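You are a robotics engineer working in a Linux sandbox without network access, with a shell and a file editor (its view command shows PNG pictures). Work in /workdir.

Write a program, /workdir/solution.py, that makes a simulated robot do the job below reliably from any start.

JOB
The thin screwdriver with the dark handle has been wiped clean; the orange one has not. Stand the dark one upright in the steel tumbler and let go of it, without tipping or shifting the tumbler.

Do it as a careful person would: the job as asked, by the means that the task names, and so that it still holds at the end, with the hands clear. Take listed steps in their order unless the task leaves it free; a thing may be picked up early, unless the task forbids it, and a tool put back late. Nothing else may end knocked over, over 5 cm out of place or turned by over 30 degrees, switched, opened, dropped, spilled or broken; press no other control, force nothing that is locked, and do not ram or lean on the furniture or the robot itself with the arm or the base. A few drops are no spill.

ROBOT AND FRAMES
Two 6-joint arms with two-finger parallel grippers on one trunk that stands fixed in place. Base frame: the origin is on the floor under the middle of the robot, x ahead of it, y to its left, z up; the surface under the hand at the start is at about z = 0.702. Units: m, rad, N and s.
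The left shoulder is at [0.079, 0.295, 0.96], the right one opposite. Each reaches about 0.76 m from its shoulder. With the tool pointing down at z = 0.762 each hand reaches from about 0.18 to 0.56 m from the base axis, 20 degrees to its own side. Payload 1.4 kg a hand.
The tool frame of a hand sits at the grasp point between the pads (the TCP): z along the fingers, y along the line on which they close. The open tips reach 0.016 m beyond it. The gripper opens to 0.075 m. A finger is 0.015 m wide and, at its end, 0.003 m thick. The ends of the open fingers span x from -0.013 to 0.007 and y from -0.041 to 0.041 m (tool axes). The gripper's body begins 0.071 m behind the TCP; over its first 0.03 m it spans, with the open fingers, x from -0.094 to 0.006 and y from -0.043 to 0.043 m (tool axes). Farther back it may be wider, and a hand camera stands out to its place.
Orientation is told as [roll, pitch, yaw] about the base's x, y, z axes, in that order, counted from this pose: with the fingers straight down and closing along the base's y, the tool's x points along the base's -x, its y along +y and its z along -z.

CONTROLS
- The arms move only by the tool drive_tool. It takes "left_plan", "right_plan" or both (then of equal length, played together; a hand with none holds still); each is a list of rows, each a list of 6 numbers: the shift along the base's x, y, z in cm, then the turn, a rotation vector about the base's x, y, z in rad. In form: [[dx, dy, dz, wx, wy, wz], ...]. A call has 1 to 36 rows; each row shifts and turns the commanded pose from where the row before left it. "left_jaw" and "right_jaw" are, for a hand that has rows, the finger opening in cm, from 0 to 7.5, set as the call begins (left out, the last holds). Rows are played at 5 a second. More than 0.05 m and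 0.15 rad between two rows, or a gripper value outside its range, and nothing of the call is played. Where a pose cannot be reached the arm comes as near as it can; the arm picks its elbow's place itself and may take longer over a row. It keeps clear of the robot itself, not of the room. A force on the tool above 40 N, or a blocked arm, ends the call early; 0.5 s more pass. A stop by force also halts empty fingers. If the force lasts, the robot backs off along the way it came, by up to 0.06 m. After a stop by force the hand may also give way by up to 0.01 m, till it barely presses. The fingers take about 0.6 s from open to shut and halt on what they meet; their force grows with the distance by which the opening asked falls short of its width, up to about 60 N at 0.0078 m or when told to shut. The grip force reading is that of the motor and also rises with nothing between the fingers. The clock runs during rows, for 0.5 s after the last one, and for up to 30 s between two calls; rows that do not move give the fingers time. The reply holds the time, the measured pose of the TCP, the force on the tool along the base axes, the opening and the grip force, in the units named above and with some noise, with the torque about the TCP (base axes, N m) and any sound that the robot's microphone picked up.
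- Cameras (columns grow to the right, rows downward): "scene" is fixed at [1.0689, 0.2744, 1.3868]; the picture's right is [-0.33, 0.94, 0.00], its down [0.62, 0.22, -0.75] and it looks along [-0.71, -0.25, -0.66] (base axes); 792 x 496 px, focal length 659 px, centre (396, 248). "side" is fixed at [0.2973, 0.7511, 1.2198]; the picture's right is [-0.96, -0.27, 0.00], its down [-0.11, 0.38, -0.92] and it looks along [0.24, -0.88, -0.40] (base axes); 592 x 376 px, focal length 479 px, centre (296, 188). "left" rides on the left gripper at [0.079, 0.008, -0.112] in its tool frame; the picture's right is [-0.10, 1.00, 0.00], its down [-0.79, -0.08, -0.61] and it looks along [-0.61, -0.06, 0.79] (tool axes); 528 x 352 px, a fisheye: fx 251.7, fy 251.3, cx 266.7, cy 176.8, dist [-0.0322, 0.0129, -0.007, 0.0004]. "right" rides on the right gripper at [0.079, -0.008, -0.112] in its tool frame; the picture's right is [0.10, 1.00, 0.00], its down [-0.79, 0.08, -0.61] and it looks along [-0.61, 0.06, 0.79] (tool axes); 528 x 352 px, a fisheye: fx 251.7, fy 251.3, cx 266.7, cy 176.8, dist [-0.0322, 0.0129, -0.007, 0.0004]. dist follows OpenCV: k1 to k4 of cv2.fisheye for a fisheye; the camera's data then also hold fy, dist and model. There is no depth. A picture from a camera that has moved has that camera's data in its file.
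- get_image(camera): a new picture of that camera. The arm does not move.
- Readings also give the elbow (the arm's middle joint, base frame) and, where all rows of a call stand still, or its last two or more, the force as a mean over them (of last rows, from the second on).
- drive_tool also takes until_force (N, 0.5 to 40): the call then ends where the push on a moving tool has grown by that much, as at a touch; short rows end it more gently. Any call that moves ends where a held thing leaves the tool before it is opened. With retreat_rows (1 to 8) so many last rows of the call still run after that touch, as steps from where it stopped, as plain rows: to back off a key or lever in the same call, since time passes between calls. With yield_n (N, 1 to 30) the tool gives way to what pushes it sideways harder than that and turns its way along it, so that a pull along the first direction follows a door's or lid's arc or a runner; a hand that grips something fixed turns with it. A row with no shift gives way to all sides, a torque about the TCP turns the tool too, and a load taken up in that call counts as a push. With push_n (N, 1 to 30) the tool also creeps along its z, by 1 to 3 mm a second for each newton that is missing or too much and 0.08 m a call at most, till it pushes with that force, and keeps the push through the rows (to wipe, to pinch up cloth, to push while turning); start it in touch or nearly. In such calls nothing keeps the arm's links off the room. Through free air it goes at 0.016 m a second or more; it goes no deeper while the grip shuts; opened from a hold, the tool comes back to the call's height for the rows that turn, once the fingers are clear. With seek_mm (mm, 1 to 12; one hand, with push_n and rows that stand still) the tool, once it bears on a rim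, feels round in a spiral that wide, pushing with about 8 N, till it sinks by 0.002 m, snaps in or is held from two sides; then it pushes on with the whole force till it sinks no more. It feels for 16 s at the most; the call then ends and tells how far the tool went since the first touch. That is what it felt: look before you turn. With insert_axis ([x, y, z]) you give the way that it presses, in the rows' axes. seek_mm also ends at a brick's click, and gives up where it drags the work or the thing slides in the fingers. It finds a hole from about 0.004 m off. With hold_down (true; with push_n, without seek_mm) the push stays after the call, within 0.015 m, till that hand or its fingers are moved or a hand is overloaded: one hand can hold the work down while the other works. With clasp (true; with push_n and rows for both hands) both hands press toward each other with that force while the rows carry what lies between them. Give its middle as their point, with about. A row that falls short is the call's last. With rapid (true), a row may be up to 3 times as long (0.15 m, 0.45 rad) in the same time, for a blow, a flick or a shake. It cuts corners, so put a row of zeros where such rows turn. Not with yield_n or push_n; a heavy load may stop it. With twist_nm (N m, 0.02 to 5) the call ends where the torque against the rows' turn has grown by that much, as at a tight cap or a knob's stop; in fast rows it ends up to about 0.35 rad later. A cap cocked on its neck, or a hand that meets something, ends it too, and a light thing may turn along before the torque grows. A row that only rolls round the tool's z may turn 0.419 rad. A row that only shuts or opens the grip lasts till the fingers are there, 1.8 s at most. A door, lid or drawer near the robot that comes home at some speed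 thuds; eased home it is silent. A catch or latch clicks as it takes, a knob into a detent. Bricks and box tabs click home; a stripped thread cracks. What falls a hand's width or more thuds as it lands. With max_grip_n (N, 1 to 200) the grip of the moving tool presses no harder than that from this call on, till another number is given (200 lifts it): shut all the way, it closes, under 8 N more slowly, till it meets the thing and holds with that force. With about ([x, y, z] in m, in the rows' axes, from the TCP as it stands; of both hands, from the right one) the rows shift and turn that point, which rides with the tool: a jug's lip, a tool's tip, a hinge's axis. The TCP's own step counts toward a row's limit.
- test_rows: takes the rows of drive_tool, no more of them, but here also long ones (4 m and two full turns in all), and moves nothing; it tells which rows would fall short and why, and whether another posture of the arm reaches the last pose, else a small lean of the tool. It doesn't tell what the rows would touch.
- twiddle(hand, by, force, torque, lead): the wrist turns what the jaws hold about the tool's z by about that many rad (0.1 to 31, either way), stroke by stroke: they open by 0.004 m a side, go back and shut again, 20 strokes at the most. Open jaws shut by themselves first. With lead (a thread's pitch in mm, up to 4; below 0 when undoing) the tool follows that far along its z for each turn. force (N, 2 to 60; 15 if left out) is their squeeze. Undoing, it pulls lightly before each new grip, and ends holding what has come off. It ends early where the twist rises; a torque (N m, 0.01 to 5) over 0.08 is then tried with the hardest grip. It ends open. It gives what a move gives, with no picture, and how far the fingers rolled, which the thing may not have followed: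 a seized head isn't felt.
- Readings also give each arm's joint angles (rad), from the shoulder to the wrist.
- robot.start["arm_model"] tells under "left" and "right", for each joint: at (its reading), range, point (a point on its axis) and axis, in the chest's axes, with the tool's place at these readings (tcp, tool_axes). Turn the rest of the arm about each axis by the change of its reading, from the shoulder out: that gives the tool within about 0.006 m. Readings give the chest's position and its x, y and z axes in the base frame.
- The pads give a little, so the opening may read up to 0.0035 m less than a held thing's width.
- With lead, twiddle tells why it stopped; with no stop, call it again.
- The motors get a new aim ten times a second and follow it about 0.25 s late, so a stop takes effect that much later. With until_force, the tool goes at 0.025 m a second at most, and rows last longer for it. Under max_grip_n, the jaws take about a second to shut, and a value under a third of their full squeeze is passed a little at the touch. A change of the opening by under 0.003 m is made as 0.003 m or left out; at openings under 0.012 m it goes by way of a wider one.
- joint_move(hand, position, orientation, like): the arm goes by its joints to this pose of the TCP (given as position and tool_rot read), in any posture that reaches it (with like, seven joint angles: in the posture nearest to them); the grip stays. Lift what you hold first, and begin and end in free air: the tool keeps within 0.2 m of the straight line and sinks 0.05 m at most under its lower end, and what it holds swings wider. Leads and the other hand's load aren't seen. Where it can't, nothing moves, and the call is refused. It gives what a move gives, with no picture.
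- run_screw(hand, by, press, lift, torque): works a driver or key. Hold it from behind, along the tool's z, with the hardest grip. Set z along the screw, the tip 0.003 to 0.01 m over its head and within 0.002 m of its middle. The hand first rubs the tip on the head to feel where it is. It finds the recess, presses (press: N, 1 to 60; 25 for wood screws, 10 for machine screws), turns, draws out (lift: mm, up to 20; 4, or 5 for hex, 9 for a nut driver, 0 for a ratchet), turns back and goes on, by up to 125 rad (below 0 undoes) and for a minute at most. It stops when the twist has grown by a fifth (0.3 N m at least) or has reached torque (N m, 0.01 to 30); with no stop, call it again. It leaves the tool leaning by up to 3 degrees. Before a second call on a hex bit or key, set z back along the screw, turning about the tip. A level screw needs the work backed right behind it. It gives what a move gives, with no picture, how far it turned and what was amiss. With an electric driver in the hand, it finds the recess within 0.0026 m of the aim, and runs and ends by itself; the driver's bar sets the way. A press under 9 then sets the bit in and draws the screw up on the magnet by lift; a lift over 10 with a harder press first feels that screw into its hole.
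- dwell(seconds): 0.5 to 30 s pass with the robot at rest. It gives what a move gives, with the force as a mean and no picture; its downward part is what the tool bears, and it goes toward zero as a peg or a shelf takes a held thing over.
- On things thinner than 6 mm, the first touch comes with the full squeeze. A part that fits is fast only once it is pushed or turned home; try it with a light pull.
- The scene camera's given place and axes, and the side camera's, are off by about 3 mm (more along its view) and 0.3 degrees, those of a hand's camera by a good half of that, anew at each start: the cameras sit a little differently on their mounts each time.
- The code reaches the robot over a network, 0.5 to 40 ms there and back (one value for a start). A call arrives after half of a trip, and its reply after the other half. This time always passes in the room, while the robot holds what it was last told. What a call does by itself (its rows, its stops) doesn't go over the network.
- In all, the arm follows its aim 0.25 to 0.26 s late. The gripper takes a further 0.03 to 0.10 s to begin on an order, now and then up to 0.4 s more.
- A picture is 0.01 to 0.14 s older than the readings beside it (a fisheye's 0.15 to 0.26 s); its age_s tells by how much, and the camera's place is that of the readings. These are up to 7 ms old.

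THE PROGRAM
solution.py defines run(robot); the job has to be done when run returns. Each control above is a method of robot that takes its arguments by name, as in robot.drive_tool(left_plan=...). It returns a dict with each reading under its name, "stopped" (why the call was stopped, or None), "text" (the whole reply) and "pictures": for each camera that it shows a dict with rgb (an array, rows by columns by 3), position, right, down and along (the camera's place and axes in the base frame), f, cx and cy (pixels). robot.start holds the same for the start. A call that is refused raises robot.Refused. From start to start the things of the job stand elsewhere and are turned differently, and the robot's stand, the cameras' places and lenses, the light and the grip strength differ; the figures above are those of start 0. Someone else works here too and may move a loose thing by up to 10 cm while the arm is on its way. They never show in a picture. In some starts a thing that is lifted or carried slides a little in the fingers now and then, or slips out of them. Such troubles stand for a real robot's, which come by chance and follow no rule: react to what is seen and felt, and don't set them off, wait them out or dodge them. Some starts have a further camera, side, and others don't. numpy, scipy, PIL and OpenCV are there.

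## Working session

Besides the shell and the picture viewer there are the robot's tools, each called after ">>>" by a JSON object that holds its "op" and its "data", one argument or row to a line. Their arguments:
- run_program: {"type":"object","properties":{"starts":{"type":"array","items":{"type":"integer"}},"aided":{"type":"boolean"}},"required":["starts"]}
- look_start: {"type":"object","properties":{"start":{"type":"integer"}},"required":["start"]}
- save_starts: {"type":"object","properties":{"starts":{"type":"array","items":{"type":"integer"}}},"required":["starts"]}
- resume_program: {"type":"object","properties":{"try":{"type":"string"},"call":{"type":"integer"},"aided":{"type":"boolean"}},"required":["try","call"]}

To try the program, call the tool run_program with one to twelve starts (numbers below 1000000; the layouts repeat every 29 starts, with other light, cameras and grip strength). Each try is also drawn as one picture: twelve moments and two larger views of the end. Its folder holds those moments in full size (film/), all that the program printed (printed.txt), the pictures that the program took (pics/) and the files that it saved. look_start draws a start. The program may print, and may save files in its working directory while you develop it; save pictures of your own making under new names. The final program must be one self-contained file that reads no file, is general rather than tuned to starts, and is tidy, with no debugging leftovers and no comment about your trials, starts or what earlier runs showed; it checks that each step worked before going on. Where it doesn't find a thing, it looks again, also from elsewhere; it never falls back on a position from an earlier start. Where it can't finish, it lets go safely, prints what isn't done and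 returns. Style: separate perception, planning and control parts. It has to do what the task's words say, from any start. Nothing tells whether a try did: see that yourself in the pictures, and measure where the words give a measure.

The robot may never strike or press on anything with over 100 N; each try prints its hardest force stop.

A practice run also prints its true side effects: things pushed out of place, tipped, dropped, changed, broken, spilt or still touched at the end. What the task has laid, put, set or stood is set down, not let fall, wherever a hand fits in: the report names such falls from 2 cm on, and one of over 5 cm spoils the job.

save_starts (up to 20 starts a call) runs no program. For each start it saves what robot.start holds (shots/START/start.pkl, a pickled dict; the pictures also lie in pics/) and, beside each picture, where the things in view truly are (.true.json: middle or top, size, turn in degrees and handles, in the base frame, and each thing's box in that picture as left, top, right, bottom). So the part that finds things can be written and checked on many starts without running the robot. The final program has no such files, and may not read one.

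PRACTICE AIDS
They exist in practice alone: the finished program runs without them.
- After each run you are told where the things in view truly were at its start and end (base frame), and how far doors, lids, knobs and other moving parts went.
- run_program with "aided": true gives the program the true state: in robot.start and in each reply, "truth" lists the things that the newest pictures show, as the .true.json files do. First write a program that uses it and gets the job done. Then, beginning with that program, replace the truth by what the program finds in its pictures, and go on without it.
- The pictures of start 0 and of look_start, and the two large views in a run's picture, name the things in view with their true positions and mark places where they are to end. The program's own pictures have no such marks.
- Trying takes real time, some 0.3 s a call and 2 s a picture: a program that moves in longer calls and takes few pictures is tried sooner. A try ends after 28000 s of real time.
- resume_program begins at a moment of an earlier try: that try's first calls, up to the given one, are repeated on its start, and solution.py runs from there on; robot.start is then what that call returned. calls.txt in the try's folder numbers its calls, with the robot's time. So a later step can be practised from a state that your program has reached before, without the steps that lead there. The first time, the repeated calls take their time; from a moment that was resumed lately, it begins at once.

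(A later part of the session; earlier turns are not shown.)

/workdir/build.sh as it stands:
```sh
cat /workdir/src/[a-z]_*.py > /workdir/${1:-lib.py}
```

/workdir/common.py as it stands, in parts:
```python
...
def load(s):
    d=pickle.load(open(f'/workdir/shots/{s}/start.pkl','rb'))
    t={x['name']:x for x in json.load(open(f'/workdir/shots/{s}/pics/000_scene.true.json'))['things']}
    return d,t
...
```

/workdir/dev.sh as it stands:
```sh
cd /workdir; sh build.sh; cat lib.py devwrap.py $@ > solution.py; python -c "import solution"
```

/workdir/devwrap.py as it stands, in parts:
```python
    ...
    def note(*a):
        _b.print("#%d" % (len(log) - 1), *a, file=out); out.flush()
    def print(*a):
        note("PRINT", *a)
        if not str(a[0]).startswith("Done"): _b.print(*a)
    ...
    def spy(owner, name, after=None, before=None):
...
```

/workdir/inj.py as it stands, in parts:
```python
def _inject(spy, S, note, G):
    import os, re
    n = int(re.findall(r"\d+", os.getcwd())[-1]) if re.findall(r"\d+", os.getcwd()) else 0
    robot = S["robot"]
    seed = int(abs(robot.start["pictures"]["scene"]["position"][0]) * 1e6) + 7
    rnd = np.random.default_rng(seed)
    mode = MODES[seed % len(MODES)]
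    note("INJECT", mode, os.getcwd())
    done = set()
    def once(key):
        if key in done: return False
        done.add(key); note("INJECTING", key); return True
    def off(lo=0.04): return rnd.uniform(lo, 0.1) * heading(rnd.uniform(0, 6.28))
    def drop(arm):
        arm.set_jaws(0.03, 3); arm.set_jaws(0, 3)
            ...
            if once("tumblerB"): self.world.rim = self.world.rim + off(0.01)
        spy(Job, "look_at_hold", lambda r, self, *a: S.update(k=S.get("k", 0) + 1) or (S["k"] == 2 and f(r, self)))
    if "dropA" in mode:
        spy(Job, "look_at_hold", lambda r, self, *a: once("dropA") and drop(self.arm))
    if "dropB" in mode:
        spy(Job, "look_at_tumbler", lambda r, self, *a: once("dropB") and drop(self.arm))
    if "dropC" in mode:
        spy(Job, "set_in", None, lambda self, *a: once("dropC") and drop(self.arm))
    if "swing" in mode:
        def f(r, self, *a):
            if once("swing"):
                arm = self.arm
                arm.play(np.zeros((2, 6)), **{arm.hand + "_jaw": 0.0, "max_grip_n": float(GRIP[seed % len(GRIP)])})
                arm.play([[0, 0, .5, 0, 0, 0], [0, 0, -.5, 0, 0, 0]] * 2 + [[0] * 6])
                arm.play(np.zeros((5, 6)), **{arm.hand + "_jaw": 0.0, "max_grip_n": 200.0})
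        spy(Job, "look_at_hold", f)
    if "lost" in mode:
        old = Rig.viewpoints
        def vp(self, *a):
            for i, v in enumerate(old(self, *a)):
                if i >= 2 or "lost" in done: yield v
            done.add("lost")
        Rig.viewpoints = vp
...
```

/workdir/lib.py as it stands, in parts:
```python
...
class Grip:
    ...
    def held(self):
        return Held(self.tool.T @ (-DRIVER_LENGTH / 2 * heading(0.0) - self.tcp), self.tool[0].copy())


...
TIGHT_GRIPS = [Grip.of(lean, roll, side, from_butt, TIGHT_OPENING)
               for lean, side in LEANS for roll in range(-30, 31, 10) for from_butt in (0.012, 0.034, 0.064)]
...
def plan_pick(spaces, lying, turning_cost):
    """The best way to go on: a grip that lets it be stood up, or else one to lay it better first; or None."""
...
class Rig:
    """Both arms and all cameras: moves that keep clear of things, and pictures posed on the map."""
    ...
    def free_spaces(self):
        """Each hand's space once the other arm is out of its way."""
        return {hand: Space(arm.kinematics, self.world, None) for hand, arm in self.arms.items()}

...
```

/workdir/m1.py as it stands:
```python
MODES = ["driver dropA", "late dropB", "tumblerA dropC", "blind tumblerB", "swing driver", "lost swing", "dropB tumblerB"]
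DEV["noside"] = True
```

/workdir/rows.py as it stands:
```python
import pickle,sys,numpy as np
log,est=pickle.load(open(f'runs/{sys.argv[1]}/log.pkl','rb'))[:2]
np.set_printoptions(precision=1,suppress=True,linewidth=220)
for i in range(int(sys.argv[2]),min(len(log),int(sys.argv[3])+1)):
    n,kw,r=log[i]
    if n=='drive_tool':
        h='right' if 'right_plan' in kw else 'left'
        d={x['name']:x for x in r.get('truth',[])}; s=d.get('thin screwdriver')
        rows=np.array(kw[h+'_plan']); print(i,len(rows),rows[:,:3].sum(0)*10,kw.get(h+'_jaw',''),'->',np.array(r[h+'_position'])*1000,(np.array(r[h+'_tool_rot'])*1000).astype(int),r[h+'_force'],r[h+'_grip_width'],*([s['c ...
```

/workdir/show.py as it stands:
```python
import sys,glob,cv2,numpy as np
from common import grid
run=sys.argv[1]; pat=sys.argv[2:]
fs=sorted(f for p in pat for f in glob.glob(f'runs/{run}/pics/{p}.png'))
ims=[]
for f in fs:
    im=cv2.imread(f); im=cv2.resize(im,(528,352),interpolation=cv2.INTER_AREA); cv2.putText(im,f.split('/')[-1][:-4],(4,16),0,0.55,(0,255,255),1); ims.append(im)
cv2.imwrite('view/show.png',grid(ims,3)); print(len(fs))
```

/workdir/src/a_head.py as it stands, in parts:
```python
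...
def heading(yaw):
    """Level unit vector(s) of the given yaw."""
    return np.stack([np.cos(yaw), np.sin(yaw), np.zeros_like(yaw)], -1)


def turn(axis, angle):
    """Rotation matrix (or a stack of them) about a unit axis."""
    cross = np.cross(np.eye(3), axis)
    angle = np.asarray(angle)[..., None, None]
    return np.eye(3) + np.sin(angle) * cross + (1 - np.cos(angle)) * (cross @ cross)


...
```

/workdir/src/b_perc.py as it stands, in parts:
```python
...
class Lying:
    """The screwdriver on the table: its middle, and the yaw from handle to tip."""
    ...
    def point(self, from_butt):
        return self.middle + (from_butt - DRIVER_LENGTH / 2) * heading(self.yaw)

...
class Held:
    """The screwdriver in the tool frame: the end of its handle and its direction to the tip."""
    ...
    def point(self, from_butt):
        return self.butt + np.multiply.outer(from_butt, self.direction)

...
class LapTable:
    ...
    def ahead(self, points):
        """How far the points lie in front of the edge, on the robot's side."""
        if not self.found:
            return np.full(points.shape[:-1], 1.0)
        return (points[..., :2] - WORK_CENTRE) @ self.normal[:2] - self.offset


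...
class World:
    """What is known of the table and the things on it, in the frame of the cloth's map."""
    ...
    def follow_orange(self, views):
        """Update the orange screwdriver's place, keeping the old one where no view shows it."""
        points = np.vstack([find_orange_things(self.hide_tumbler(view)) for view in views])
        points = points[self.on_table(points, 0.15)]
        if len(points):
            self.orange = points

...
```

```bash
cd /workdir && cat > t_tight.py <<'E'
import pickle,numpy as np,lib,time
np.set_printoptions(precision=3,suppress=True)
def desc(p):
    if p is None: return 'NONE'
    g=p.grip; return '%s lean %.0f roll %.0f side %d at %.0f op %.0f cost %.1f %s'%(p.hand,np.degrees(np.arcsin(g.tool[0,2])),np.degrees(np.arcsin(g.tool[2,1])),g.tool[0,0]>0,-1000*g.held().butt[0]/g.held().direction[0],1000*g.opening,p.cost,p.to_turn)
rnd=np.random.default_rng(0)
for s in (3016,3018,3019):
    log=pickle.load(open(f'runs/015_start{s}/log.pkl','rb'))[0]; T={}
    for i,(n,k,r) in enumerate(log):
        for x in r.get('truth',[]): T[x['name']]=x
    class R: start=dict(log[0][2])
    rig=lib.Rig(R); w=rig.world; w.rim=np.r_[T['steel tumbler']['centre'][:2],lib.RIM_Z]; w.follow_orange(rig.first_views)
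    d=T['thin screwdriver']; t0=time.process_time()
    print(s,desc(lib.plan_pick(rig.free_spaces(),lib.Lying(np.r_[d['centre'][:2],lib.AXIS_Z],np.radians(d['yaw'])),3.0)),'%.0fs'%(time.process_time()-t0))
    n=0
    while n<6:
        ly=lib.Lying(w.rim*[1,1,0]+lib.AXIS_Z*lib.UP+rnd.uniform(.05,.1)*lib.heading(rnd.uniform(0,7)),rnd.uniform(0,7))
        gap=min(np.linalg.norm((ly.point(a)-w.rim)[:2])-0.036-(0.007 if a<.072 else 0) for a in np.linspace(0,.14,30))
        if gap<0: continue
        n+=1; print('    gap %.0f ahead %.2f'%(1000*gap,w.lap_table.ahead(ly.point(.03))),desc(lib.plan_pick(rig.free_spaces(),ly,3.0)))
E
python t_tight.py
```

```text
3016 NONE 1s
    gap 39 ahead 0.22 left lean 40 roll -10 side 0 at 30 op 40 cost 5.6 True
    gap 34 ahead 0.05 NONE
    gap 12 ahead 0.06 NONE
    gap 49 ahead 0.11 NONE
    gap 10 ahead 0.07 NONE
    gap 38 ahead 0.21 left lean 30 roll 10 side 1 at 20 op 40 cost 2.3 False
3018 right lean -10 roll 20 side 1 at 30 op 40 cost 11.5 True 2s
    gap 42 ahead 0.24 right lean 40 roll 0 side 0 at 30 op 40 cost 5.6 True
    gap 43 ahead 0.15 right lean -10 roll 10 side 1 at 30 op 40 cost 6.4 True
    gap 25 ahead 0.12 right lean -10 roll 20 side 1 at 30 op 40 cost 10.3 True
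    gap 3 ahead 0.25 left lean -10 roll -20 side 1 at 30 op 40 cost 11.9 True
    gap 22 ahead 0.15 NONE
    gap 42 ahead 0.25 left lean 40 roll -10 side 0 at 30 op 40 cost 7.4 True
3019 right lean -40 roll -10 side 1 at 64 op 28 cost 10.8 True 1s
    gap 5 ahead 0.25 NONE
    gap 4 ahead 0.31 NONE
    gap 11 ahead 0.14 NONE
    gap 12 ahead 0.20 right lean 40 roll 10 side 0 at 30 op 40 cost 6.2 True
    gap 49 ahead 0.30 left lean 40 roll 0 side 0 at 64 op 28 cost 9.0 True
    gap 32 ahead 0.26 right lean 15 roll -10 side 1 at 20 op 40 cost 2.2 False
```

```bash
cd /workdir && cat > t_slide.py <<'E'
import glob,pickle,sys,numpy as np,lib
np.set_printoptions(precision=0,suppress=True,linewidth=200)
for f in sorted(glob.glob(f'runs/{sys.argv[1]}/log.pkl')):
    log,est=pickle.load(open(f,'rb'))[:2]; prev=None; out=[]
    for i,(n,k,r) in enumerate(log):
        if n!='drive_tool': continue
        h='right' if 'right_plan' in k else 'left'
        d={x['name']:x for x in r.get('truth',[])}.get('thin screwdriver')
        if d is None or not 0.007<r[h+'_grip_width']<0.017: prev=None; continue
        R=lib.Rotation.from_euler('xyz',r[h+'_tool_rot']).as_matrix()@lib.TOOL_DOWN
        q=1000*(np.array(d['centre'])-r[h+'_position'])@R
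        if prev is not None: out.append((np.linalg.norm(q-prev),i,q-prev,len(k[h+'_plan'])))
        prev=q
    print(f.split('/')[1][-4:],[(i,v,n) for m,i,v,n in sorted(out,key=lambda a:-a[0])[:2]].__repr__().replace('array',''))
E
python t_slide.py '01[345]_*'
```

```text
3001 [(87, ([12.,  4.,  2.]), 23), (31, ([-4., -3.,  2.]), 15)]
3002 [(31, ([ 7., -4.,  6.]), 18), (36, ([ 5.,  1., -1.]), 26)]
3003 [(31, ([19.,  7.,  6.]), 28), (36, ([ 3.,  2., -2.]), 17)]
3004 [(31, ([ 2., -1.,  4.]), 26), (36, ([3., 1., 2.]), 20)]
3005 [(36, ([-4., -1., -8.]), 27), (31, ([ 4.,  5., -5.]), 16)]
3006 [(32, ([ 4., -2.,  3.]), 24), (38, ([ 1., -1., -3.]), 18)]
3007 [(85, ([ 1., -3.,  2.]), 32), (90, ([ 1.,  2., -1.]), 17)]
3008 [(34, ([19., -5., -5.]), 29), (70, ([-1.,  1., 11.]), 1)]
3009 [(30, ([ 4.,  2., -3.]), 22), (35, ([ 1.,  2., -1.]), 21)]
3010 [(85, ([ 0.,  9., -6.]), 31), (29, ([ 1., -3., -1.]), 13)]
3011 [(31, ([ 4., -1., -7.]), 20), (36, ([-4.,  2., -2.]), 21)]
3012 [(33, ([ 2.,  8., -6.]), 26), (39, ([ 5.,  0., -1.]), 20)]
3013 [(113, ([-2.,  4., -2.]), 20), (107, ([ 2., -1., -4.]), 31)]
3014 [(33, ([ 3.,  4., -1.]), 23), (38, ([ 0.,  2., -1.]), 21)]
3015 [(78, ([-0., -2.,  2.]), 29), (27, ([ 3., -0.,  1.]), 7)]
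3016 [(28, ([ 9., 15., -2.]), 29), (37, ([5., 0., 0.]), 17)]
3017 [(79, ([ 4.,  5., 11.]), 19), (96, ([4., 3., 3.]), 16)]
3018 [(27, ([10., -0., -6.]), 29), (35, ([4., 3., 3.]), 18)]
3019 [(28, ([  7., -11.,  -2.]), 30), (23, ([-0.,  1.,  1.]), 6)]
3020 [(121, ([  2., -15.,   3.]), 26), (34, ([-8.,  2., -0.]), 10)]
3021 [(112, ([-6.,  5., -3.]), 29), (117, ([-7.,  2., -4.]), 19)]
3022 [(91, ([13., -5., -1.]), 30), (95, ([ 2.,  2., -1.]), 18)]
3023 [(135, ([ 2.,  2., -1.]), 17), (111, ([-3., -0.,  1.]), 6)]
3024 [(32, ([9., 2., 3.]), 21), (36, ([ 4., -3., -0.]), 19)]
3025 [(119, ([ 5., -1., -5.]), 35), (123, ([-1.,  4.,  0.]), 17)]
3026 [(89, ([ 4.,  7., -8.]), 32), (34, ([-5.,  3.,  5.]), 15)]
```

```bash
cd /workdir && python rows.py 014_start3008 64 73 | cut -c1-200; python runstat.py '014_start300[38]' | cut -c1-250
```

```text
64 2 [0.  0.  2.5]  -> [693.8  96.5 850.7] [-1241 -1440  1751] [0.2, 0.3, 0.7] 0.0124 [0.722, 0.097, 0.78] 98 0.709
65 2 [0.  0.  2.5]  -> [693.9  96.4 850.9] [-1241 -1440  1751] [0.6, -0.9, 0.5] 0.0124 [0.722, 0.097, 0.78] 98 0.709
66 2 [0.  0.  2.5]  -> [693.8  96.4 851.1] [-1241 -1440  1751] [1.6, 1.3, -1.6] 0.0124 [0.722, 0.097, 0.78] 98 0.709
67 2 [0.  0.  2.5]  -> [693.9  96.4 851.3] [-1241 -1440  1751] [4.0, 3.2, -1.5] 0.0124 [0.722, 0.097, 0.78] 98 0.709
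68 2 [0.  0.  2.5]  -> [694.   96.4 851.6] [-1237 -1438  1747] [5.4, 3.7, -3.5] 0.0124 [0.722, 0.097, 0.78] 98 0.709
70 1 [0. 0. 0.] 1.6399999999999997 -> [693.6  96.1 849.8] [-1192 -1434  1702] [5.8, 4.0, -3.1] 0.0164 [0.73, 0.103, 0.778] 80 0.708
71 1 [0. 0. 0.] 2.04 -> [692.9  95.6 846.9] [-1145 -1431  1654] [5.7, 4.3, -2.7] 0.0204 [0.73, 0.103, 0.778] 80 0.708
72 1 [0. 0. 0.] 2.44 -> [691.7  94.8 841.9] [-1020 -1421  1532] [3.2, 2.2, -1.2] 0.0244 [0.73, 0.103, 0.778] 80 0.708
73 1 [0. 0. 0.] 2.8400000000000003 -> [691.7  94.7 842.1] [-1022 -1421  1532] [1.7, 1.7, -1.6] 0.0284 [0.73, 0.103, 0.778] 80 0.708
start3003 | picks l25 | touch 1.7,-0.8 | held 0/24,0/25,0/24 | rose 1.6 | rim 0.48:24.2 0.50:28.4 | True in | z 0.7780 off 25.0 shift 0.0
start3008 | picks r10 | touch 2.6,-0.5 | held 0/20,0/18,0/20 | rose 0.5 | rim 0.30:25.8 0.38:24.6 | True in | z 0.7780 off 22.4 shift 0.0
```

```bash
cd /workdir && python - <<'E'
s=open('inj.py').read()
a=s.index('    if "swing" in mode:'); b=s.index('    if "lost" in mode:')
s=s[:a]+'''    def twist(self):
        h = self.held; pinch = -h.butt[0] / h.direction[0]; sw = -rnd.uniform(0.15, 0.5); sl = rnd.uniform(-0.012, 0.012)
        d = turn(np.array([0.0, -1.0, 0.0]), sw) @ h.direction
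        self.held = Held(h.point(pinch) + (sl - pinch) * d, d)
        note("true lean %.1f pinch %.1f" % (np.degrees(h.lean), 1000 * pinch))
    for key, at in (("swingA", 1), ("swingB", 2), ("swingC", 3)):
        if key in mode:
            def f(self, *a, key=key, at=at):
                S[key] = S.get(key, 0) + 1
                if S[key] == at and once(key): twist(self)
            spy(Job, "look_at_hold", None, f)
'''+s[b:]
s=s.replace("mode = MODES[seed % len(MODES)]","mode = MODES[n % len(MODES)]")
open('inj.py','w').write(s)
open('m1.py','w').write('MODES = ["swingA dropB", "swingB dropC", "swingC driver", "dropB tumblerB", "dropC lost", "swingC dropA"]\nDEV["noside"] = True\n')
E
sh dev.sh inj.py m1.py
```

```text
(no output)
```

>>> {"op": "run_program", "data": {
  "starts": [4009,4030,4007,4013,4014,4015,4016,4017,4018,4020,4004,4006],
  "aided": true
}}

```text
start 4009: the program ran to its end; ended at 1365 s after 456 calls; force stops 0; side effects: none; picture: runs/016_start4009/film.png
truly, at the start (base frame, m): thin screwdriver middle [0.447, -0.29, 0.709], turned 36.0 degrees; steel tumbler middle [0.664, -0.012, 0.752], turned 15.0 degrees; short screwdriver middle [0.519, -0.033, 0.711], turned -135.0 degrees
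truly, at the end (base frame, m): thin screwdriver middle [0.669, -0.088, 0.759], turned 86.0 degrees; steel tumbler middle [0.664, -0.012, 0.752], turned 15.0 degrees; folded quilt middle [0.301, -0.794, 0.797], its own corners [[-0.014, -0.76, 0.789], [-0.013, -0.763, 0.805], [0.331, -1.109, 0.801], [0.331, -1.109, 0.789]], 50% lying open; folded bedspread middle [0.299, -0.792, 0.769], turned -135.0 degrees
Setback: the screwdriver has slipped out of the fingers.
Setback: no hand can take the screwdriver where it lies.
Setback: no hand can take the screwdriver where it lies.
Setback: no hand can take the screwdriver where it lies.
Setback: no hand can take the screwdriver where it lies.
Setback: the screwdriver is not where it was seen.
Setback: no hand can take the screwdriver where it lies.
Setback: no hand can take the screwdriver where it lies.
Not done: the dark screwdriver is not seen standing in the tumbler.

start 4030: the program ran to its end; ended at 275 s after 143 calls; force stops 0; side effects: none; picture: runs/016_start4030/film.png
truly, at the start (base frame, m): thin screwdriver middle [0.278, -0.268, 0.709], turned 65.0 degrees; steel tumbler middle [0.46, -0.196, 0.752], turned -64.0 degrees; large screwdriver middle [0.676, -0.372, 0.955], turned 51.0 degrees; short screwdriver middle [0.421, 0.011, 0.711], turned -135.0 degrees
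truly, at the end (base frame, m): thin screwdriver middle [0.449, -0.174, 0.778], turned -38.0 degrees; steel tumbler middle [0.46, -0.196, 0.752], turned -64.0 degrees; large screwdriver middle [0.676, -0.372, 0.955], turned 51.0 degrees; folded quilt middle [0.195, -0.759, 0.797], its own corners [[-0.12, -0.725, 0.789], [-0.119, -0.727, 0.805], [0.226, -1.074, 0.801], [0.225, -1.074, 0.789]], 50% lying open; folded bedspread middle [0.193, -0.756, 0.769], turned -135.0 degrees; folded blanket middle [0.19, -0.742, 0.728], turned -135.0 degrees; tape roll middle [0.698, -0.513, 0.966], turned -135.0 degrees
Setback: the screwdriver has slipped out of the fingers.

start 4007: the program ran to its end; ended at 273 s after 174 calls; force stops 0; side effects: none; picture: runs/016_start4007/film.png
truly, at the start (base frame, m): thin screwdriver middle [0.338, -0.178, 0.709], turned 133.0 degrees; steel tumbler middle [0.561, -0.08, 0.752], turned 48.0 degrees; short screwdriver middle [0.495, 0.085, 0.711], turned -135.0 degrees; large screwdriver middle [0.711, -0.336, 0.955], turned 51.0 degrees
truly, at the end (base frame, m): thin screwdriver middle [0.54, -0.07, 0.779], turned -23.0 degrees; steel tumbler middle [0.561, -0.081, 0.752], turned 48.0 degrees; folded quilt middle [0.23, -0.723, 0.797], its own corners [[-0.085, -0.69, 0.789], [-0.083, -0.692, 0.805], [0.261, -1.038, 0.801], [0.261, -1.039, 0.789]], 50% lying open; folded bedspread middle [0.229, -0.721, 0.769], turned -135.0 degrees; folded blanket middle [0.226, -0.706, 0.728], turned -135.0 degrees; large screwdriver middle [0.711, -0.336, 0.955], turned 51.0 degrees
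Setback: the screwdriver has slipped out of the fingers.

start 4013: the program ran to its end; ended at 214 s after 125 calls; force stops 0; side effects: none; picture: runs/016_start4013/film.png
truly, at the start (base frame, m): thin screwdriver middle [0.371, -0.154, 0.709], turned -80.0 degrees; steel tumbler middle [0.703, 0.044, 0.752], turned -68.0 degrees; short screwdriver middle [0.529, 0.119, 0.711], turned -135.0 degrees; large screwdriver middle [0.711, -0.336, 0.955], turned 51.0 degrees
truly, at the end (base frame, m): thin screwdriver middle [0.68, 0.051, 0.778], turned -6.0 degrees; steel tumbler middle [0.703, 0.044, 0.752], turned -68.0 degrees; folded quilt middle [0.23, -0.723, 0.797], its own corners [[-0.085, -0.69, 0.789], [-0.083, -0.692, 0.805], [0.261, -1.038, 0.801], [0.261, -1.039, 0.789]], 50% lying open; folded bedspread middle [0.229, -0.721, 0.769], turned -135.0 degrees; folded blanket middle [0.226, -0.706, 0.728], turned -135.0 degrees; large screwdriver middle [0.711, -0.336, 0.955], turned 51.0 degrees
Setback: the screwdriver has slipped out of the fingers.

start 4014: the program ran to its end; ended at 302 s after 181 calls; force stops 0; side effects: none; picture: runs/016_start4014/film.png
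truly, at the start (base frame, m): thin screwdriver middle [0.43, -0.166, 0.709], turned 27.0 degrees; steel tumbler middle [0.597, -0.103, 0.752], turned 38.0 degrees; short screwdriver middle [0.497, 0.016, 0.711], turned -135.0 degrees; large screwdriver middle [0.711, -0.407, 0.955], turned 51.0 degrees
truly, at the end (base frame, m): thin screwdriver middle [0.595, -0.129, 0.78], turned 86.0 degrees; steel tumbler middle [0.597, -0.103, 0.752], turned 38.0 degrees; large screwdriver middle [0.711, -0.407, 0.955], turned 51.0 degrees; folded quilt middle [0.23, -0.794, 0.797], its own corners [[-0.085, -0.76, 0.789], [-0.083, -0.763, 0.805], [0.261, -1.109, 0.801], [0.261, -1.109, 0.789]], 50% lying open; folded bedspread middle [0.229, -0.792, 0.769], turned -135.0 degrees
Setback: the screwdriver has slipped out of the fingers.

start 4015: the program ran to its end; ended at 290 s after 154 calls; force stops 0; side effects: none; picture: runs/016_start4015/film.png
truly, at the start (base frame, m): thin screwdriver middle [0.437, -0.217, 0.709], turned -164.0 degrees; steel tumbler middle [0.723, -0.057, 0.752], turned 0.0 degrees; short screwdriver middle [0.559, 0.007, 0.711], turned -135.0 degrees
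truly, at the end (base frame, m): thin screwdriver middle [0.771, -0.148, 0.709], turned 4.0 degrees; steel tumbler middle [0.723, -0.057, 0.752], turned 0.0 degrees; folded quilt middle [0.301, -0.794, 0.797], its own corners [[-0.014, -0.76, 0.789], [-0.013, -0.763, 0.805], [0.331, -1.109, 0.801], [0.331, -1.109, 0.789]], 50% lying open; folded bedspread middle [0.299, -0.792, 0.769], turned -135.0 degrees
Setback: the screwdriver has slipped out of the fingers.
Setback: no hand can take the screwdriver where it lies.
Setback: no hand can take the screwdriver where it lies.
Setback: no hand can take the screwdriver where it lies.
Setback: no hand can take the screwdriver where it lies.
Setback: no hand can take the screwdriver where it lies.
Setback: no hand can take the screwdriver where it lies.
Setback: no hand can take the screwdriver where it lies.
Not done: the dark screwdriver is not seen standing in the tumbler.

start 4016: the program ran to its end; ended at 219 s after 141 calls; force stops 0; side effects: none; picture: runs/016_start4016/film.png
truly, at the start (base frame, m): thin screwdriver middle [0.511, 0.068, 0.709], turned -175.0 degrees; steel tumbler middle [0.723, 0.038, 0.752], turned 117.0 degrees
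truly, at the end (base frame, m): thin screwdriver middle [0.702, 0.022, 0.78], turned 26.0 degrees; steel tumbler middle [0.723, 0.038, 0.752], turned 117.0 degrees; large screwdriver middle [0.676, -0.372, 0.955], turned 51.0 degrees; folded quilt middle [0.195, -0.759, 0.797], its own corners [[-0.12, -0.725, 0.789], [-0.119, -0.727, 0.805], [0.225, -1.074, 0.801], [0.225, -1.074, 0.789]], 50% lying open; folded bedspread middle [0.193, -0.756, 0.769], turned -135.0 degrees; tape roll middle [0.698, -0.513, 0.966], turned -135.0 degrees; folded blanket middle [0.19, -0.742, 0.728], turned -135.0 degrees
Setback: the chosen grip no longer suits the way things lie.

start 4017: the program ran to its end; ended at 292 s after 182 calls; force stops 0; side effects: none; picture: runs/016_start4017/film.png
truly, at the start (base frame, m): thin screwdriver middle [0.411, -0.27, 0.709], turned -164.0 degrees; steel tumbler middle [0.606, -0.06, 0.752], turned -10.0 degrees; short screwdriver middle [0.428, -0.053, 0.711], turned -135.0 degrees; large screwdriver middle [0.711, -0.407, 0.955], turned 51.0 degrees
truly, at the end (base frame, m): thin screwdriver middle [0.608, -0.07, 0.771], turned 57.0 degrees; steel tumbler middle [0.606, -0.06, 0.752], turned -10.0 degrees
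Setback: the screwdriver has slipped out of the fingers.

start 4018: the program ran to its end; ended at 192 s after 52 calls; force stops 0; side effects: none; picture: runs/016_start4018/film.png
truly, at the start (base frame, m): thin screwdriver middle [0.411, -0.018, 0.709], turned -88.0 degrees; steel tumbler middle [0.753, 0.074, 0.752], turned 104.0 degrees; short screwdriver middle [0.608, 0.127, 0.711], turned -135.0 degrees
truly, at the end (base frame, m): thin screwdriver middle [0.411, -0.018, 0.709], turned -88.0 degrees; steel tumbler middle [0.753, 0.074, 0.752], turned 104.0 degrees; large screwdriver middle [0.711, -0.407, 0.955], turned 51.0 degrees; folded quilt middle [0.23, -0.794, 0.797], its own corners [[-0.085, -0.76, 0.789], [-0.084, -0.763, 0.805], [0.261, -1.109, 0.801], [0.261, -1.109, 0.789]], 50% lying open; folded bedspread middle [0.229, -0.792, 0.769], turned -135.0 degrees
Setback: the tumbler is not to be seen on the table.
Not done: the dark screwdriver is not seen standing in the tumbler.

start 4020: the program ran to its end; ended at 299 s after 180 calls; force stops 0; side effects: none; picture: runs/016_start4020/film.png
truly, at the start (base frame, m): thin screwdriver middle [0.292, -0.167, 0.709], turned -177.0 degrees; steel tumbler middle [0.549, -0.115, 0.752], turned -120.0 degrees; short screwdriver middle [0.493, 0.012, 0.711], turned -135.0 degrees; large screwdriver middle [0.747, -0.372, 0.955], turned 51.0 degrees
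truly, at the end (base frame, m): thin screwdriver middle [0.544, -0.137, 0.778], turned 66.0 degrees; steel tumbler middle [0.549, -0.115, 0.752], turned -120.0 degrees; folded quilt middle [0.265, -0.759, 0.797], its own corners [[-0.05, -0.725, 0.789], [-0.048, -0.727, 0.805], [0.296, -1.074, 0.801], [0.296, -1.074, 0.789]], 50% lying open; folded bedspread middle [0.264, -0.756, 0.769], turned -135.0 degrees; folded blanket middle [0.261, -0.742, 0.728], turned -135.0 degrees
Setback: the screwdriver has slipped out of the fingers.

start 4004: the program ran to its end; ended at 138 s after 81 calls; force stops 0; side effects: none; picture: runs/016_start4004/film.png
truly, at the start (base frame, m): thin screwdriver middle [0.322, -0.133, 0.709], turned 99.0 degrees; steel tumbler middle [0.64, -0.023, 0.752], turned 166.0 degrees; short screwdriver middle [0.463, -0.018, 0.711], turned -135.0 degrees
truly, at the end (base frame, m): thin screwdriver middle [0.634, -0.028, 0.77], turned 61.0 degrees; steel tumbler middle [0.64, -0.023, 0.752], turned 166.0 degrees; folded quilt middle [0.266, -0.759, 0.797], its own corners [[-0.049, -0.725, 0.789], [-0.048, -0.727, 0.805], [0.296, -1.074, 0.801], [0.296, -1.074, 0.789]], 50% lying open; folded bedspread middle [0.264, -0.756, 0.769], turned -135.0 degrees; folded blanket middle [0.261, -0.742, 0.728], turned -135.0 degrees; large screwdriver middle [0.747, -0.372, 0.955], turned 51.0 degrees

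start 4006: the program ran to its end; ended at 967 s after 331 calls; force stops 0; side effects: none; picture: runs/016_start4006/film.png
truly, at the start (base frame, m): thin screwdriver middle [0.599, -0.203, 0.709], turned -32.0 degrees; steel tumbler middle [0.732, 0.036, 0.752], turned -44.0 degrees; folded quilt middle [0.23, -0.794, 0.797], its own corners [[-0.085, -0.76, 0.789], [-0.083, -0.763, 0.805], [0.261, -1.109, 0.801], [0.261, -1.109, 0.789]], 50% lying open; folded bedspread middle [0.229, -0.792, 0.769], turned -135.0 degrees; folded blanket middle [0.226, -0.777, 0.728], turned -135.0 degrees; large screwdriver middle [0.711, -0.407, 0.955], turned 51.0 degrees
truly, at the end (base frame, m): thin screwdriver middle [0.786, -0.047, 0.709], turned 18.0 degrees; steel tumbler middle [0.732, 0.036, 0.752], turned -44.0 degrees; folded quilt middle [0.23, -0.794, 0.797], its own corners [[-0.085, -0.76, 0.789], [-0.083, -0.763, 0.805], [0.261, -1.109, 0.801], [0.261, -1.109, 0.789]], 50% lying open; large screwdriver middle [0.711, -0.407, 0.955], turned 51.0 degrees; folded bedspread middle [0.229, -0.792, 0.769], turned -135.0 degrees; folded blanket middle [0.226, -0.777, 0.728], turned -135.0 degrees
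Setback: the screwdriver has slipped out of the fingers.
Setback: no hand can take the screwdriver where it lies.
Setback: no hand can take the screwdriver where it lies.
Setback: no hand can take the screwdriver where it lies.
Setback: no hand can take the screwdriver where it lies.
Setback: no hand can take the screwdriver where it lies.
Setback: no hand can take the screwdriver where it lies.
Setback: no hand can take the screwdriver where it lies.
Not done: the dark screwdriver is not seen standing in the tumbler.
```

```bash
cd /workdir && python runstat.py '016_*' | cut -c1-230; grep "tumbler \[\|look\|==" runs/016_start4018/notes.txt | cut -c1-110; grep -h "true lean\|held lean" runs/016_start40{04,09,14,15,16,07}/notes.txt | grep -A1 "true lean" | grep -v "^--" | cut -c1-100
```

```text
start4004 | picks r15 | touch 4.,-1.4 | held 0/21,0/21,20/21 | rose 1.6 | rim 0.52:24.9 0.49:24.3 0.41:27.6 | True in | z 0.7700 off 7.8 shift 0.0 | driver | swingC
start4006 | picks r30T,r20 | touch 1.2,1.7,0.3 | held -2/19,2/18,0/19 | rose  | rim  | False False False False | z 0.7090 off 99.0 shift 0.0 | dropC | the screwdriver has slipped out of the fingers. | no hand can take the screwdri
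start4007 | picks r0T,r20,r20 | touch -0.3,-0.,1.1,1.3,1.4 | held 0/21,18/19,0/18,-2/19 | rose 0.7 | rim 0.35:20.9 0.27:25.8 | False False True in | z 0.7790 off 23.7 shift 1.0 | dropA | the screwdriver has slipped out of the fing
start4009 | picks r0T,r20,l20 | touch 2.,2.4,4.2 | held 0/20,16/21,-2/21 | rose  | rim  | False False False False | z 0.7590 off 76.2 shift 0.0 | swingB | dropC | the screwdriver has slipped out of the fingers. | no hand can take 
start4013 | picks r20,r20 | touch 4.9,5.,-3.3 | held 0/23,0/20,18/20,0/19 | rose 1.4 | rim 0.30:19.7 0.31:23.9 | False False True in | z 0.7780 off 24.0 shift 0.0 | dropA | the screwdriver has slipped out of the fingers. | swingC
start4014 | picks r0T,l20,r20 | touch 0.8,1.,2.1,4.9,-2.1 | held 27/18,0/20,0/17,-2/19 | rose 0.8 | rim 0.33:19.5 0.35:26.2 | False False True in | z 0.7800 off 26.1 shift 0.0 | swingA | dropB | the screwdriver has slipped out of 
start4015 | picks r10,r20 | touch 0.,-0.8,0.2 | held 0/21,0/15,0/20,-2/21,0/19 | rose  | rim  | False False | z 0.7090 off 102.9 shift 0.0 | swingB | dropC | the screwdriver has slipped out of the fingers. | no hand can take the s
start4016 | picks r-30T,l-20T,l20 | touch 2.4,2.3,1.4,0.5 | held 0/19,0/18,15/20 | rose 1.2 | rim 0.41:23.8 0.43:26.6 | True in | z 0.7800 off 26.4 shift 0.0 | driver | the chosen grip no longer suits the way things lie. | swingC
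start4017 | picks r10,r-40T,r20 | touch 0.3,1.,0.8,-1.6,0.1 | held 0/21,-2/20,0/20,0/20 | rose 0.9 | rim 0.40:22.8 0.39:32.5 | False False True in | z 0.7710 off 10.2 shift 0.0 | dropB | the screwdriver has slipped out of the fing
start4018 | picks  | touch  | held  | rose  | rim  |  | z 0.7090 off 354.2 shift 0.0 | the tumbler is not to be seen on the table. | Not done: the dark screwdriver is not seen standing in the t
start4020 | picks r10,r-40T,r20 | touch 3.3,2.4,3.6,3.5,0.3 | held 27/26,-2/22,0/22,0/21 | rose 0.5 | rim 0.36:23.5 0.39:34.9 | False False True in | z 0.7780 off 22.6 shift 0.0 | swingA | dropB | the screwdriver has slipped out o
start4030 | picks r0T,r20 | touch 1.6,2.3,3.9 | held -2/21,0/21,2/22 | rose  | rim  | True in | z 0.7780 off 24.6 shift 0.0 | dropC | the screwdriver has slipped out of the fingers.
#0    look left (array([8.2, 2.6, 3.2]), array([-0.3,  2.3,  4.2]))
#0    look right (array([-3.2,  7.5,  9.9]), array([ 3.2, -1.8,  0.6]))
#0 == locate
#8    look right (array([-3.3, -7.7, -8. ]), array([-0.3,  0.2, -0.1]))
#8    tumbler [0.754 0.067 0.802] 0.32 hand
#11    look right (array([-0.3,  2.8, -2.2]), array([ 0.1, -0.1,  0.3]))
#11    tumbler [ 0.919 -0.02   0.802] 0.21 hand
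#16    look left (array([-1.6, -0.8, -1.8]), array([-0.1,  0.3, -0. ]))
#16    tumbler [0.621 0.164 0.802] 0.21 hand
#21    look right (array([-1.1, -2.8,  2.1]), array([ 0.1, -0.3, -0.1]))
#21    tumbler [ 0.568 -0.068  0.802] 0.19 hand
#27    look left (array([-0.5,  0.5, -1.3]), array([ 0.1, -0.2,  0.1]))
#27    tumbler [0.751 0.071 0.802] 0.25 hand
#32    look right (array([-2.3,  1. , -1.6]), array([-0.2,  0.4, -0.1]))
#32    tumbler [0.756 0.072 0.802] 0.39 hand
#37    look left (array([ 0. , -0.1,  1.2]), array([-0. ,  0.2, -0.5]))
#37    tumbler [0.753 0.07  0.802] 0.37 hand
#40    look left (array([ 1.4, -1.8,  1.7]), array([-0.2, -0.3, -0.1]))
#40    tumbler [0.894 0.221 0.802] 0.18 hand
#45    look right (array([ 2.4, -0.1, -1.4]), array([-0.3, -0.5, -0.1]))
#45    tumbler [0.751 0.066 0.802] 0.32 hand
#50    look left (array([ 0.4,  2.2, -1.1]), array([-0.2,  0.4, -0. ]))
#50    tumbler [0.763 0.065 0.802] 0.39 hand
#50 == give_up
#41 true lean 15.4 pinch 20.9
#42 held lean -1.8 -> 17.7 pinch 30.4 -> 21.4 y 0.5
#85 true lean 20.7 pinch 20.4
#86 held lean 3.7 -> 20.2 pinch 8.8 -> 20.8 y -0.5
#83 true lean 20.3 pinch 19.6
#84 held lean -7.2 -> 19.8 pinch 11.2 -> 18.2 y 0.5
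#35 true lean 10.0 pinch 20.7
#36 held lean -14.2 -> -14.2 pinch 18.2 -> 15.2 y 0.5
#102 true lean 20.2 pinch 18.4
#103 held lean 5.2 -> 20.2 pinch 22.5 -> 20.5 y -1.0
#129 true lean 20.3 pinch 20.7
#130 held lean 3.5 -> 21.5 pinch 22.1 -> 19.1 y 1.0
```

```bash
cd /workdir && python show.py 016_start4018 '0[0-9][1-9]_[lr]*' '0[1-9]0_[lr]*'; grep -v "tumbler \[\|orange\|driver \[" runs/016_start4004/notes.txt | tail -32 | cut -c1-130
```

```text
10
#31 == stand_in_tumbler
#32    look right (array([-0.5,  0.3, -0.7]), array([ 0. ,  0.2, -0. ]))
#33 held lean 15.4 -> 15.4 pinch 20.9 -> 20.9 y 1.0
#36    look right (array([-2.4, -7.2, -2.2]), array([ 0.1,  0.4, -0.1]))
#37 held lean 15.4 -> 15.4 pinch 20.9 -> 20.9 y -0.5
#41 INJECTING swingC
#41 true lean 15.4 pinch 20.9
#42 held lean -1.8 -> 17.7 pinch 30.4 -> 21.4 y 0.5
#42 == set_in
#43       step h101.5 drop 20.0 sank 19.9
#44       step h82.1 drop 20.0 sank 19.4
#45       step h62.0 drop 20.0 sank 20.1
#46       step h41.0 drop 20.0 sank 21.0
#47       step h29.8 drop 12.0 sank 11.2
#48 rim [6.4 1.4 4.3] 0.52 tip 13.0 z 25.5 axis@rim 24.9
#52 rim [1.  0.3 1.3] 0.49 tip 11.8 z 22.8 axis@rim 24.3
#53       step h11.3 drop 8.4 sank 11.6
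#54       step h10.0 drop 3.0 sank 1.3
#55       step h6.2 drop 3.0 sank 3.8
#56       step h2.4 drop 3.0 sank 3.9
#57       step h0.4 drop 3.0 sank 1.9
#58       step h-0.6 drop 3.0 sank 1.0
#59       step h-1.0 drop 3.0 sank 0.4
#60 touch [ 1.   0.5 -1.4]
#63 unloaded [1.  0.6 0.2] rose 1.6
#64 rim [-0.2  0.2  2. ] 0.41 tip 10.8 z -1.8 axis@rim 27.6
#74 == seen_standing
#78    look right (array([-0.7,  0.1, -1.5]), array([-0. , -0.3, -0. ]))
#81 rim [ 3.1  0.5 -2. ] 0.46 
#81 rim [-2.6  2.7 -4.4] 0.40 
#81 stands True
#81 PRINT Done: the dark screwdriver stands in the tumbler.
```

View /workdir/view/show.png

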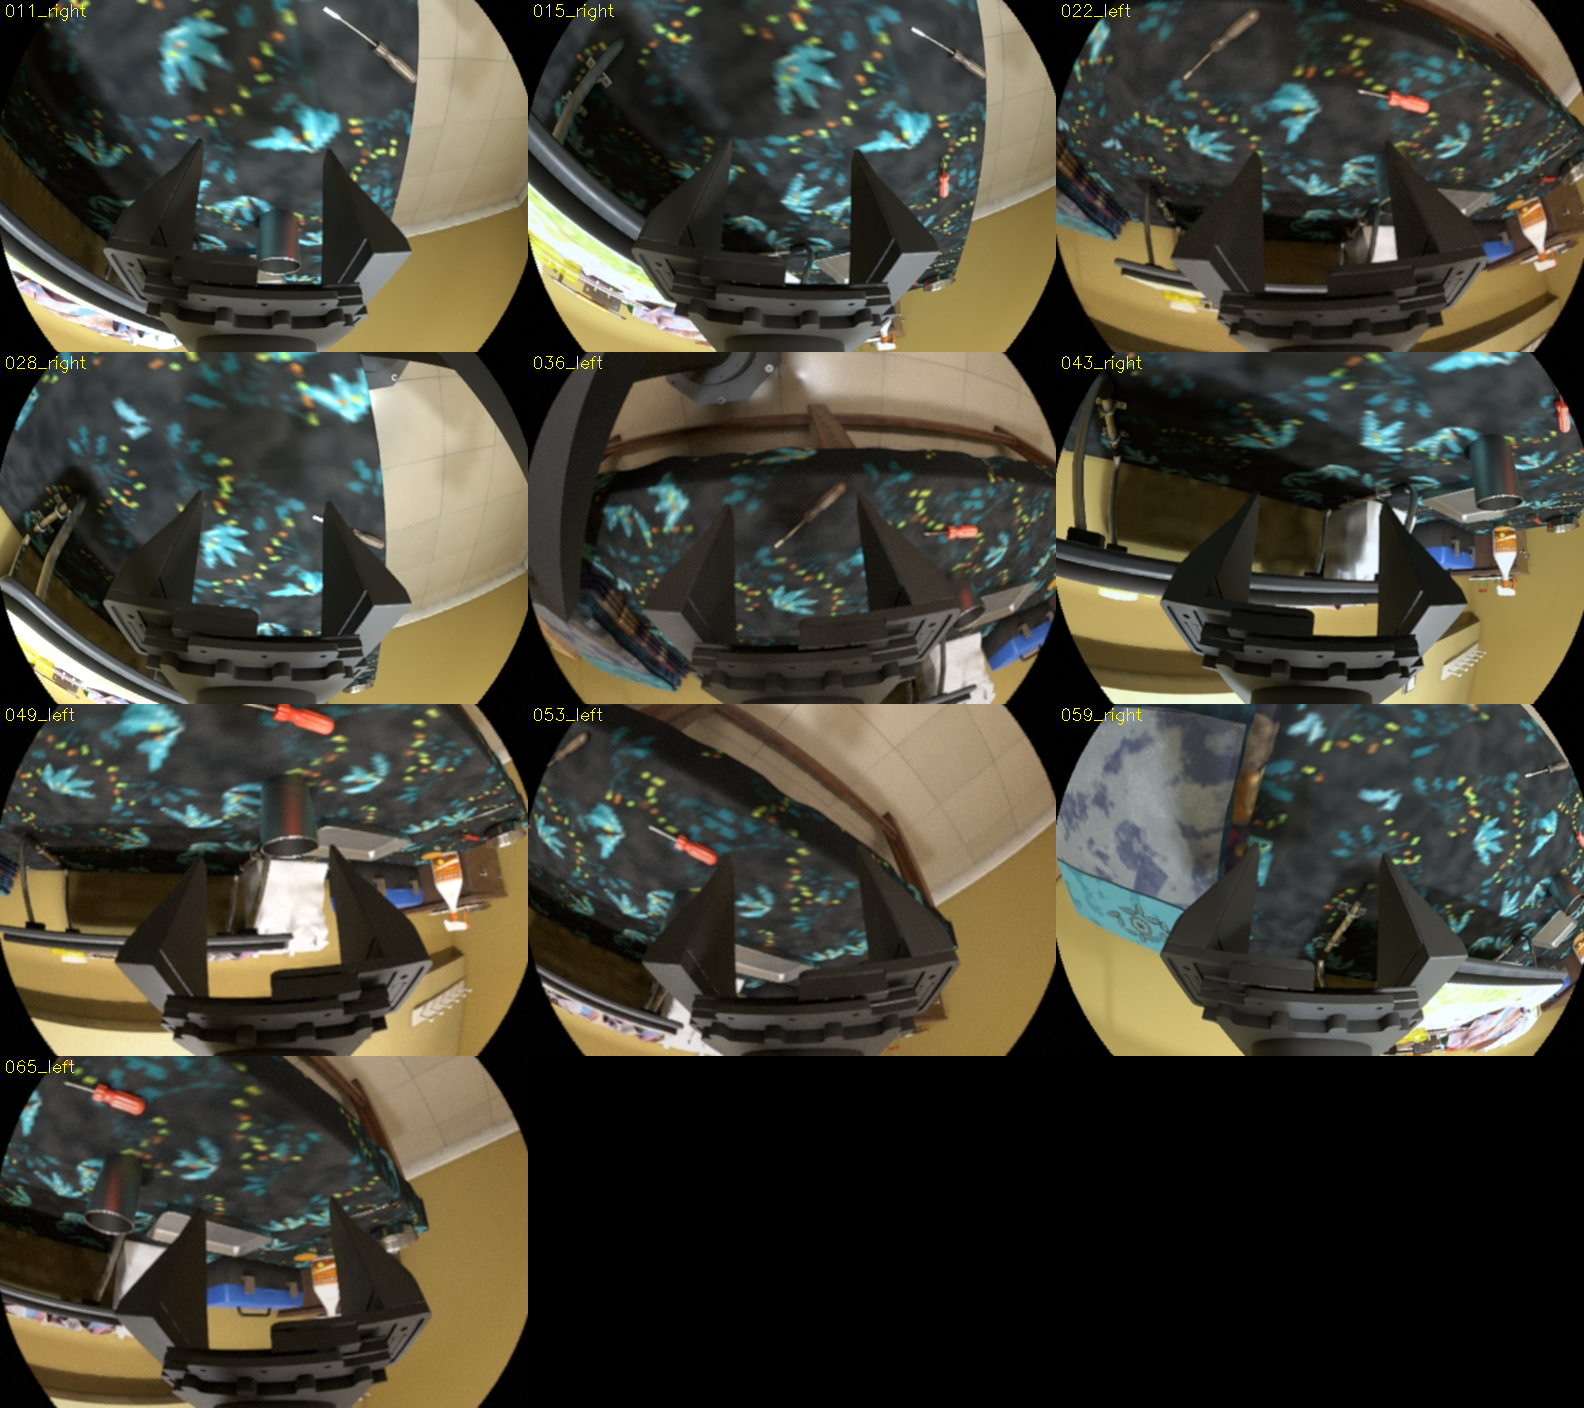

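```bash
cd /workdir && python rows.py 016_start4004 58 73 | cut -c1-200; echo; python rows.py 016_start4017 160 176 | cut -c1-200; grep "rim \[\|unloaded\|touch" runs/016_start4017/notes.txt | tail -7
```

```text
58 2 [ 0.1 -0.1 -3. ]  -> [629.  -60.1 842.3] [  918 -1311  -414] [-5.3, -1.6, 2.3] 0.0143 [0.644, -0.042, 0.78] 94 0.71
59 2 [-0.5 -0.3 -3. ]  -> [629.2 -60.  842.1] [  925 -1313  -421] [-4.9, -0.5, 1.9] 0.0143 [0.644, -0.041, 0.78] 94 0.71
60 2 [0.  0.  5.6]  -> [629.5 -59.9 842.6] [  921 -1312  -417] [-2.1, -0.1, -0.4] 0.0143 [0.644, -0.041, 0.78] 94 0.71
61 2 [0.  0.  2.5]  -> [629.7 -59.5 842.9] [  920 -1311  -416] [-2.3, -0.8, -0.4] 0.0143 [0.645, -0.041, 0.78] 94 0.71
62 2 [0.  0.  2.5]  -> [629.8 -59.7 843.1] [  920 -1311  -416] [0.7, 1.0, -3.0] 0.0143 [0.645, -0.041, 0.78] 94 0.71
63 2 [0.  0.  2.5]  -> [629.6 -59.9 843.4] [  902 -1307  -398] [0.6, 0.1, -2.3] 0.0143 [0.644, -0.042, 0.78] 93 0.71
65 1 [0. 0. 0.] 1.83 -> [629.6 -60.  843.4] [  906 -1305  -403] [2.0, 1.3, -2.3] 0.0183 [0.634, -0.028, 0.77] 110 0.706
66 1 [0. 0. 0.] 2.23 -> [629.2 -60.2 842.8] [  899 -1304  -395] [1.3, 1.6, -2.4] 0.0223 [0.634, -0.028, 0.77] 110 0.706
67 1 [0. 0. 0.] 2.63 -> [629.3 -60.2 843. ] [  899 -1304  -396] [2.4, 1.2, -3.8] 0.0263 [0.634, -0.028, 0.77] 110 0.706
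68 1 [0. 0. 0.] 3.0300000000000002 -> [629.3 -60.2 843. ] [  901 -1304  -396] [1.8, 1.0, -2.3] 0.0303 [0.634, -0.028, 0.77] 110 0.706
69 1 [0. 0. 0.] 3.4299999999999997 -> [629.4 -60.5 843.1] [  901 -1304  -398] [2.1, 1.0, -2.6] 0.0343 [0.634, -0.028, 0.77] 110 0.706
70 1 [0. 0. 0.] 3.83 -> [629.4 -60.4 843.2] [  901 -1304  -398] [0.6, 1.6, -2.9] 0.0383 [0.634, -0.028, 0.77] 110 0.706
71 1 [0. 0. 0.] 4.63 -> [629.4 -60.4 843.2] [  901 -1304  -398] [0.1, 1.0, -2.9] 0.0463 [0.634, -0.028, 0.77] 110 0.706
72 1 [0. 0. 0.] 6.0 -> [629.2 -60.6 842.5] [  890 -1302  -388] [0.9, 1.3, -3.0] 0.0603 [0.634, -0.028, 0.77] 110 0.706
73 13 [  1.2   0.5 116.7]  -> [630.4 -60.  954.7] [  874 -1296  -374] [-0.2, -0.1, -1.8] 0.0603 [0.634, -0.028, 0.77] 110 0.706

160 2 [-0.8 -0.7 -3. ]  -> [602.4 -89.4 838.4] [  632 -1304  -208] [-3.3, -0.9, 2.9] 0.0143 [0.616, -0.08, 0.78] 85 0.709
161 2 [0.  0.  7.1]  -> [603.  -89.8 839.3] [  632 -1304  -208] [-0.1, 0.5, -1.3] 0.0143 [0.616, -0.08, 0.78] 85 0.709
162 2 [0.  0.  2.5]  -> [602.9 -89.3 839.4] [  630 -1304  -206] [-0.2, 0.2, -2.1] 0.0143 [0.616, -0.08, 0.78] 85 0.709
163 2 [0.  0.  2.5]  -> [602.6 -89.6 839.6] [  619 -1299  -197] [0.0, 0.3, -2.9] 0.0143 [0.616, -0.08, 0.78] 85 0.709
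164 2 [0.  0.  2.5]  -> [602.2 -89.9 840.1] [  609 -1294  -187] [1.5, 0.0, -2.5] 0.0143 [0.615, -0.081, 0.78] 85 0.709
166 1 [0. 0. 0.] 1.83 -> [602.  -90.3 839.6] [  602 -1290  -181] [0.7, 0.8, -3.3] 0.0182 [0.608, -0.07, 0.771] 115 0.706
167 1 [0. 0. 0.] 2.23 -> [600.7 -90.5 837.5] [  588 -1283  -166] [1.4, 0.9, -2.4] 0.0224 [0.608, -0.07, 0.771] 115 0.706
168 1 [0. 0. 0.] 2.63 -> [600.6 -90.2 837.5] [  588 -1283  -166] [1.2, 0.2, -2.6] 0.0262 [0.608, -0.07, 0.771] 115 0.706
169 1 [0. 0. 0.] 3.0300000000000002 -> [600.8 -90.8 837.6] [  588 -1283  -167] [1.3, 0.6, -2.0] 0.0304 [0.608, -0.07, 0.771] 115 0.706
170 1 [0. 0. 0.] 3.4299999999999997 -> [600.7 -90.4 837.6] [  588 -1283  -167] [0.8, 0.5, -2.7] 0.0343 [0.608, -0.07, 0.771] 115 0.706
171 1 [0. 0. 0.] 3.83 -> [600.8 -90.6 837.7] [  588 -1283  -167] [1.4, 0.7, -2.1] 0.0381 [0.608, -0.07, 0.771] 115 0.706
172 1 [0. 0. 0.] 4.63 -> [600.7 -90.3 837.8] [  588 -1283  -167] [1.6, -0.4, -2.3] 0.0462 [0.608, -0.07, 0.771] 115 0.706
173 1 [0. 0. 0.] 6.0 -> [600.7 -90.2 837.9] [  590 -1283  -167] [1.9, 1.1, -2.9] 0.0602 [0.608, -0.07, 0.771] 115 0.706
174 14 [ -1.6  -0.4 126.9]  -> [600.3 -90.7 960.6] [  583 -1280  -161] [-0.4, -0.9, -2.7] 0.0602 [0.608, -0.07, 0.771] 115 0.706
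175 1 [0. 0. 0.]  -> [600.3 -90.7 960.7] [  583 -1280  -161] [0.3, -0.1, -3.0] 0.0602 [0.608, -0.07, 0.771] 115 0.706
176 12 [-24.7  22.8 -57.4]  -> [576.5 -69.1 919.1] [   5 -852  387] [-4.9, -1.3, -0.3] 0.0602 [0.608, -0.07, 0.771] 115 0.706
#127 touch [-0.9  0.1 -1.6]
#152 rim [ 3.8  1.5 -4.3] 0.40 tip 13.2 z 33.9 axis@rim 22.8
#161 touch [2.4 0.5 0.1]
#164 unloaded [1.7 0.3 1. ] rose 0.9
#165 rim [2.8 6.4 3. ] 0.39 tip 17.1 z -2.0 axis@rim 32.5
#182 rim [ 4.5  2.2 -4.1] 0.39 
#182 rim [ 0.   1.2 -2.9] 0.35 
```

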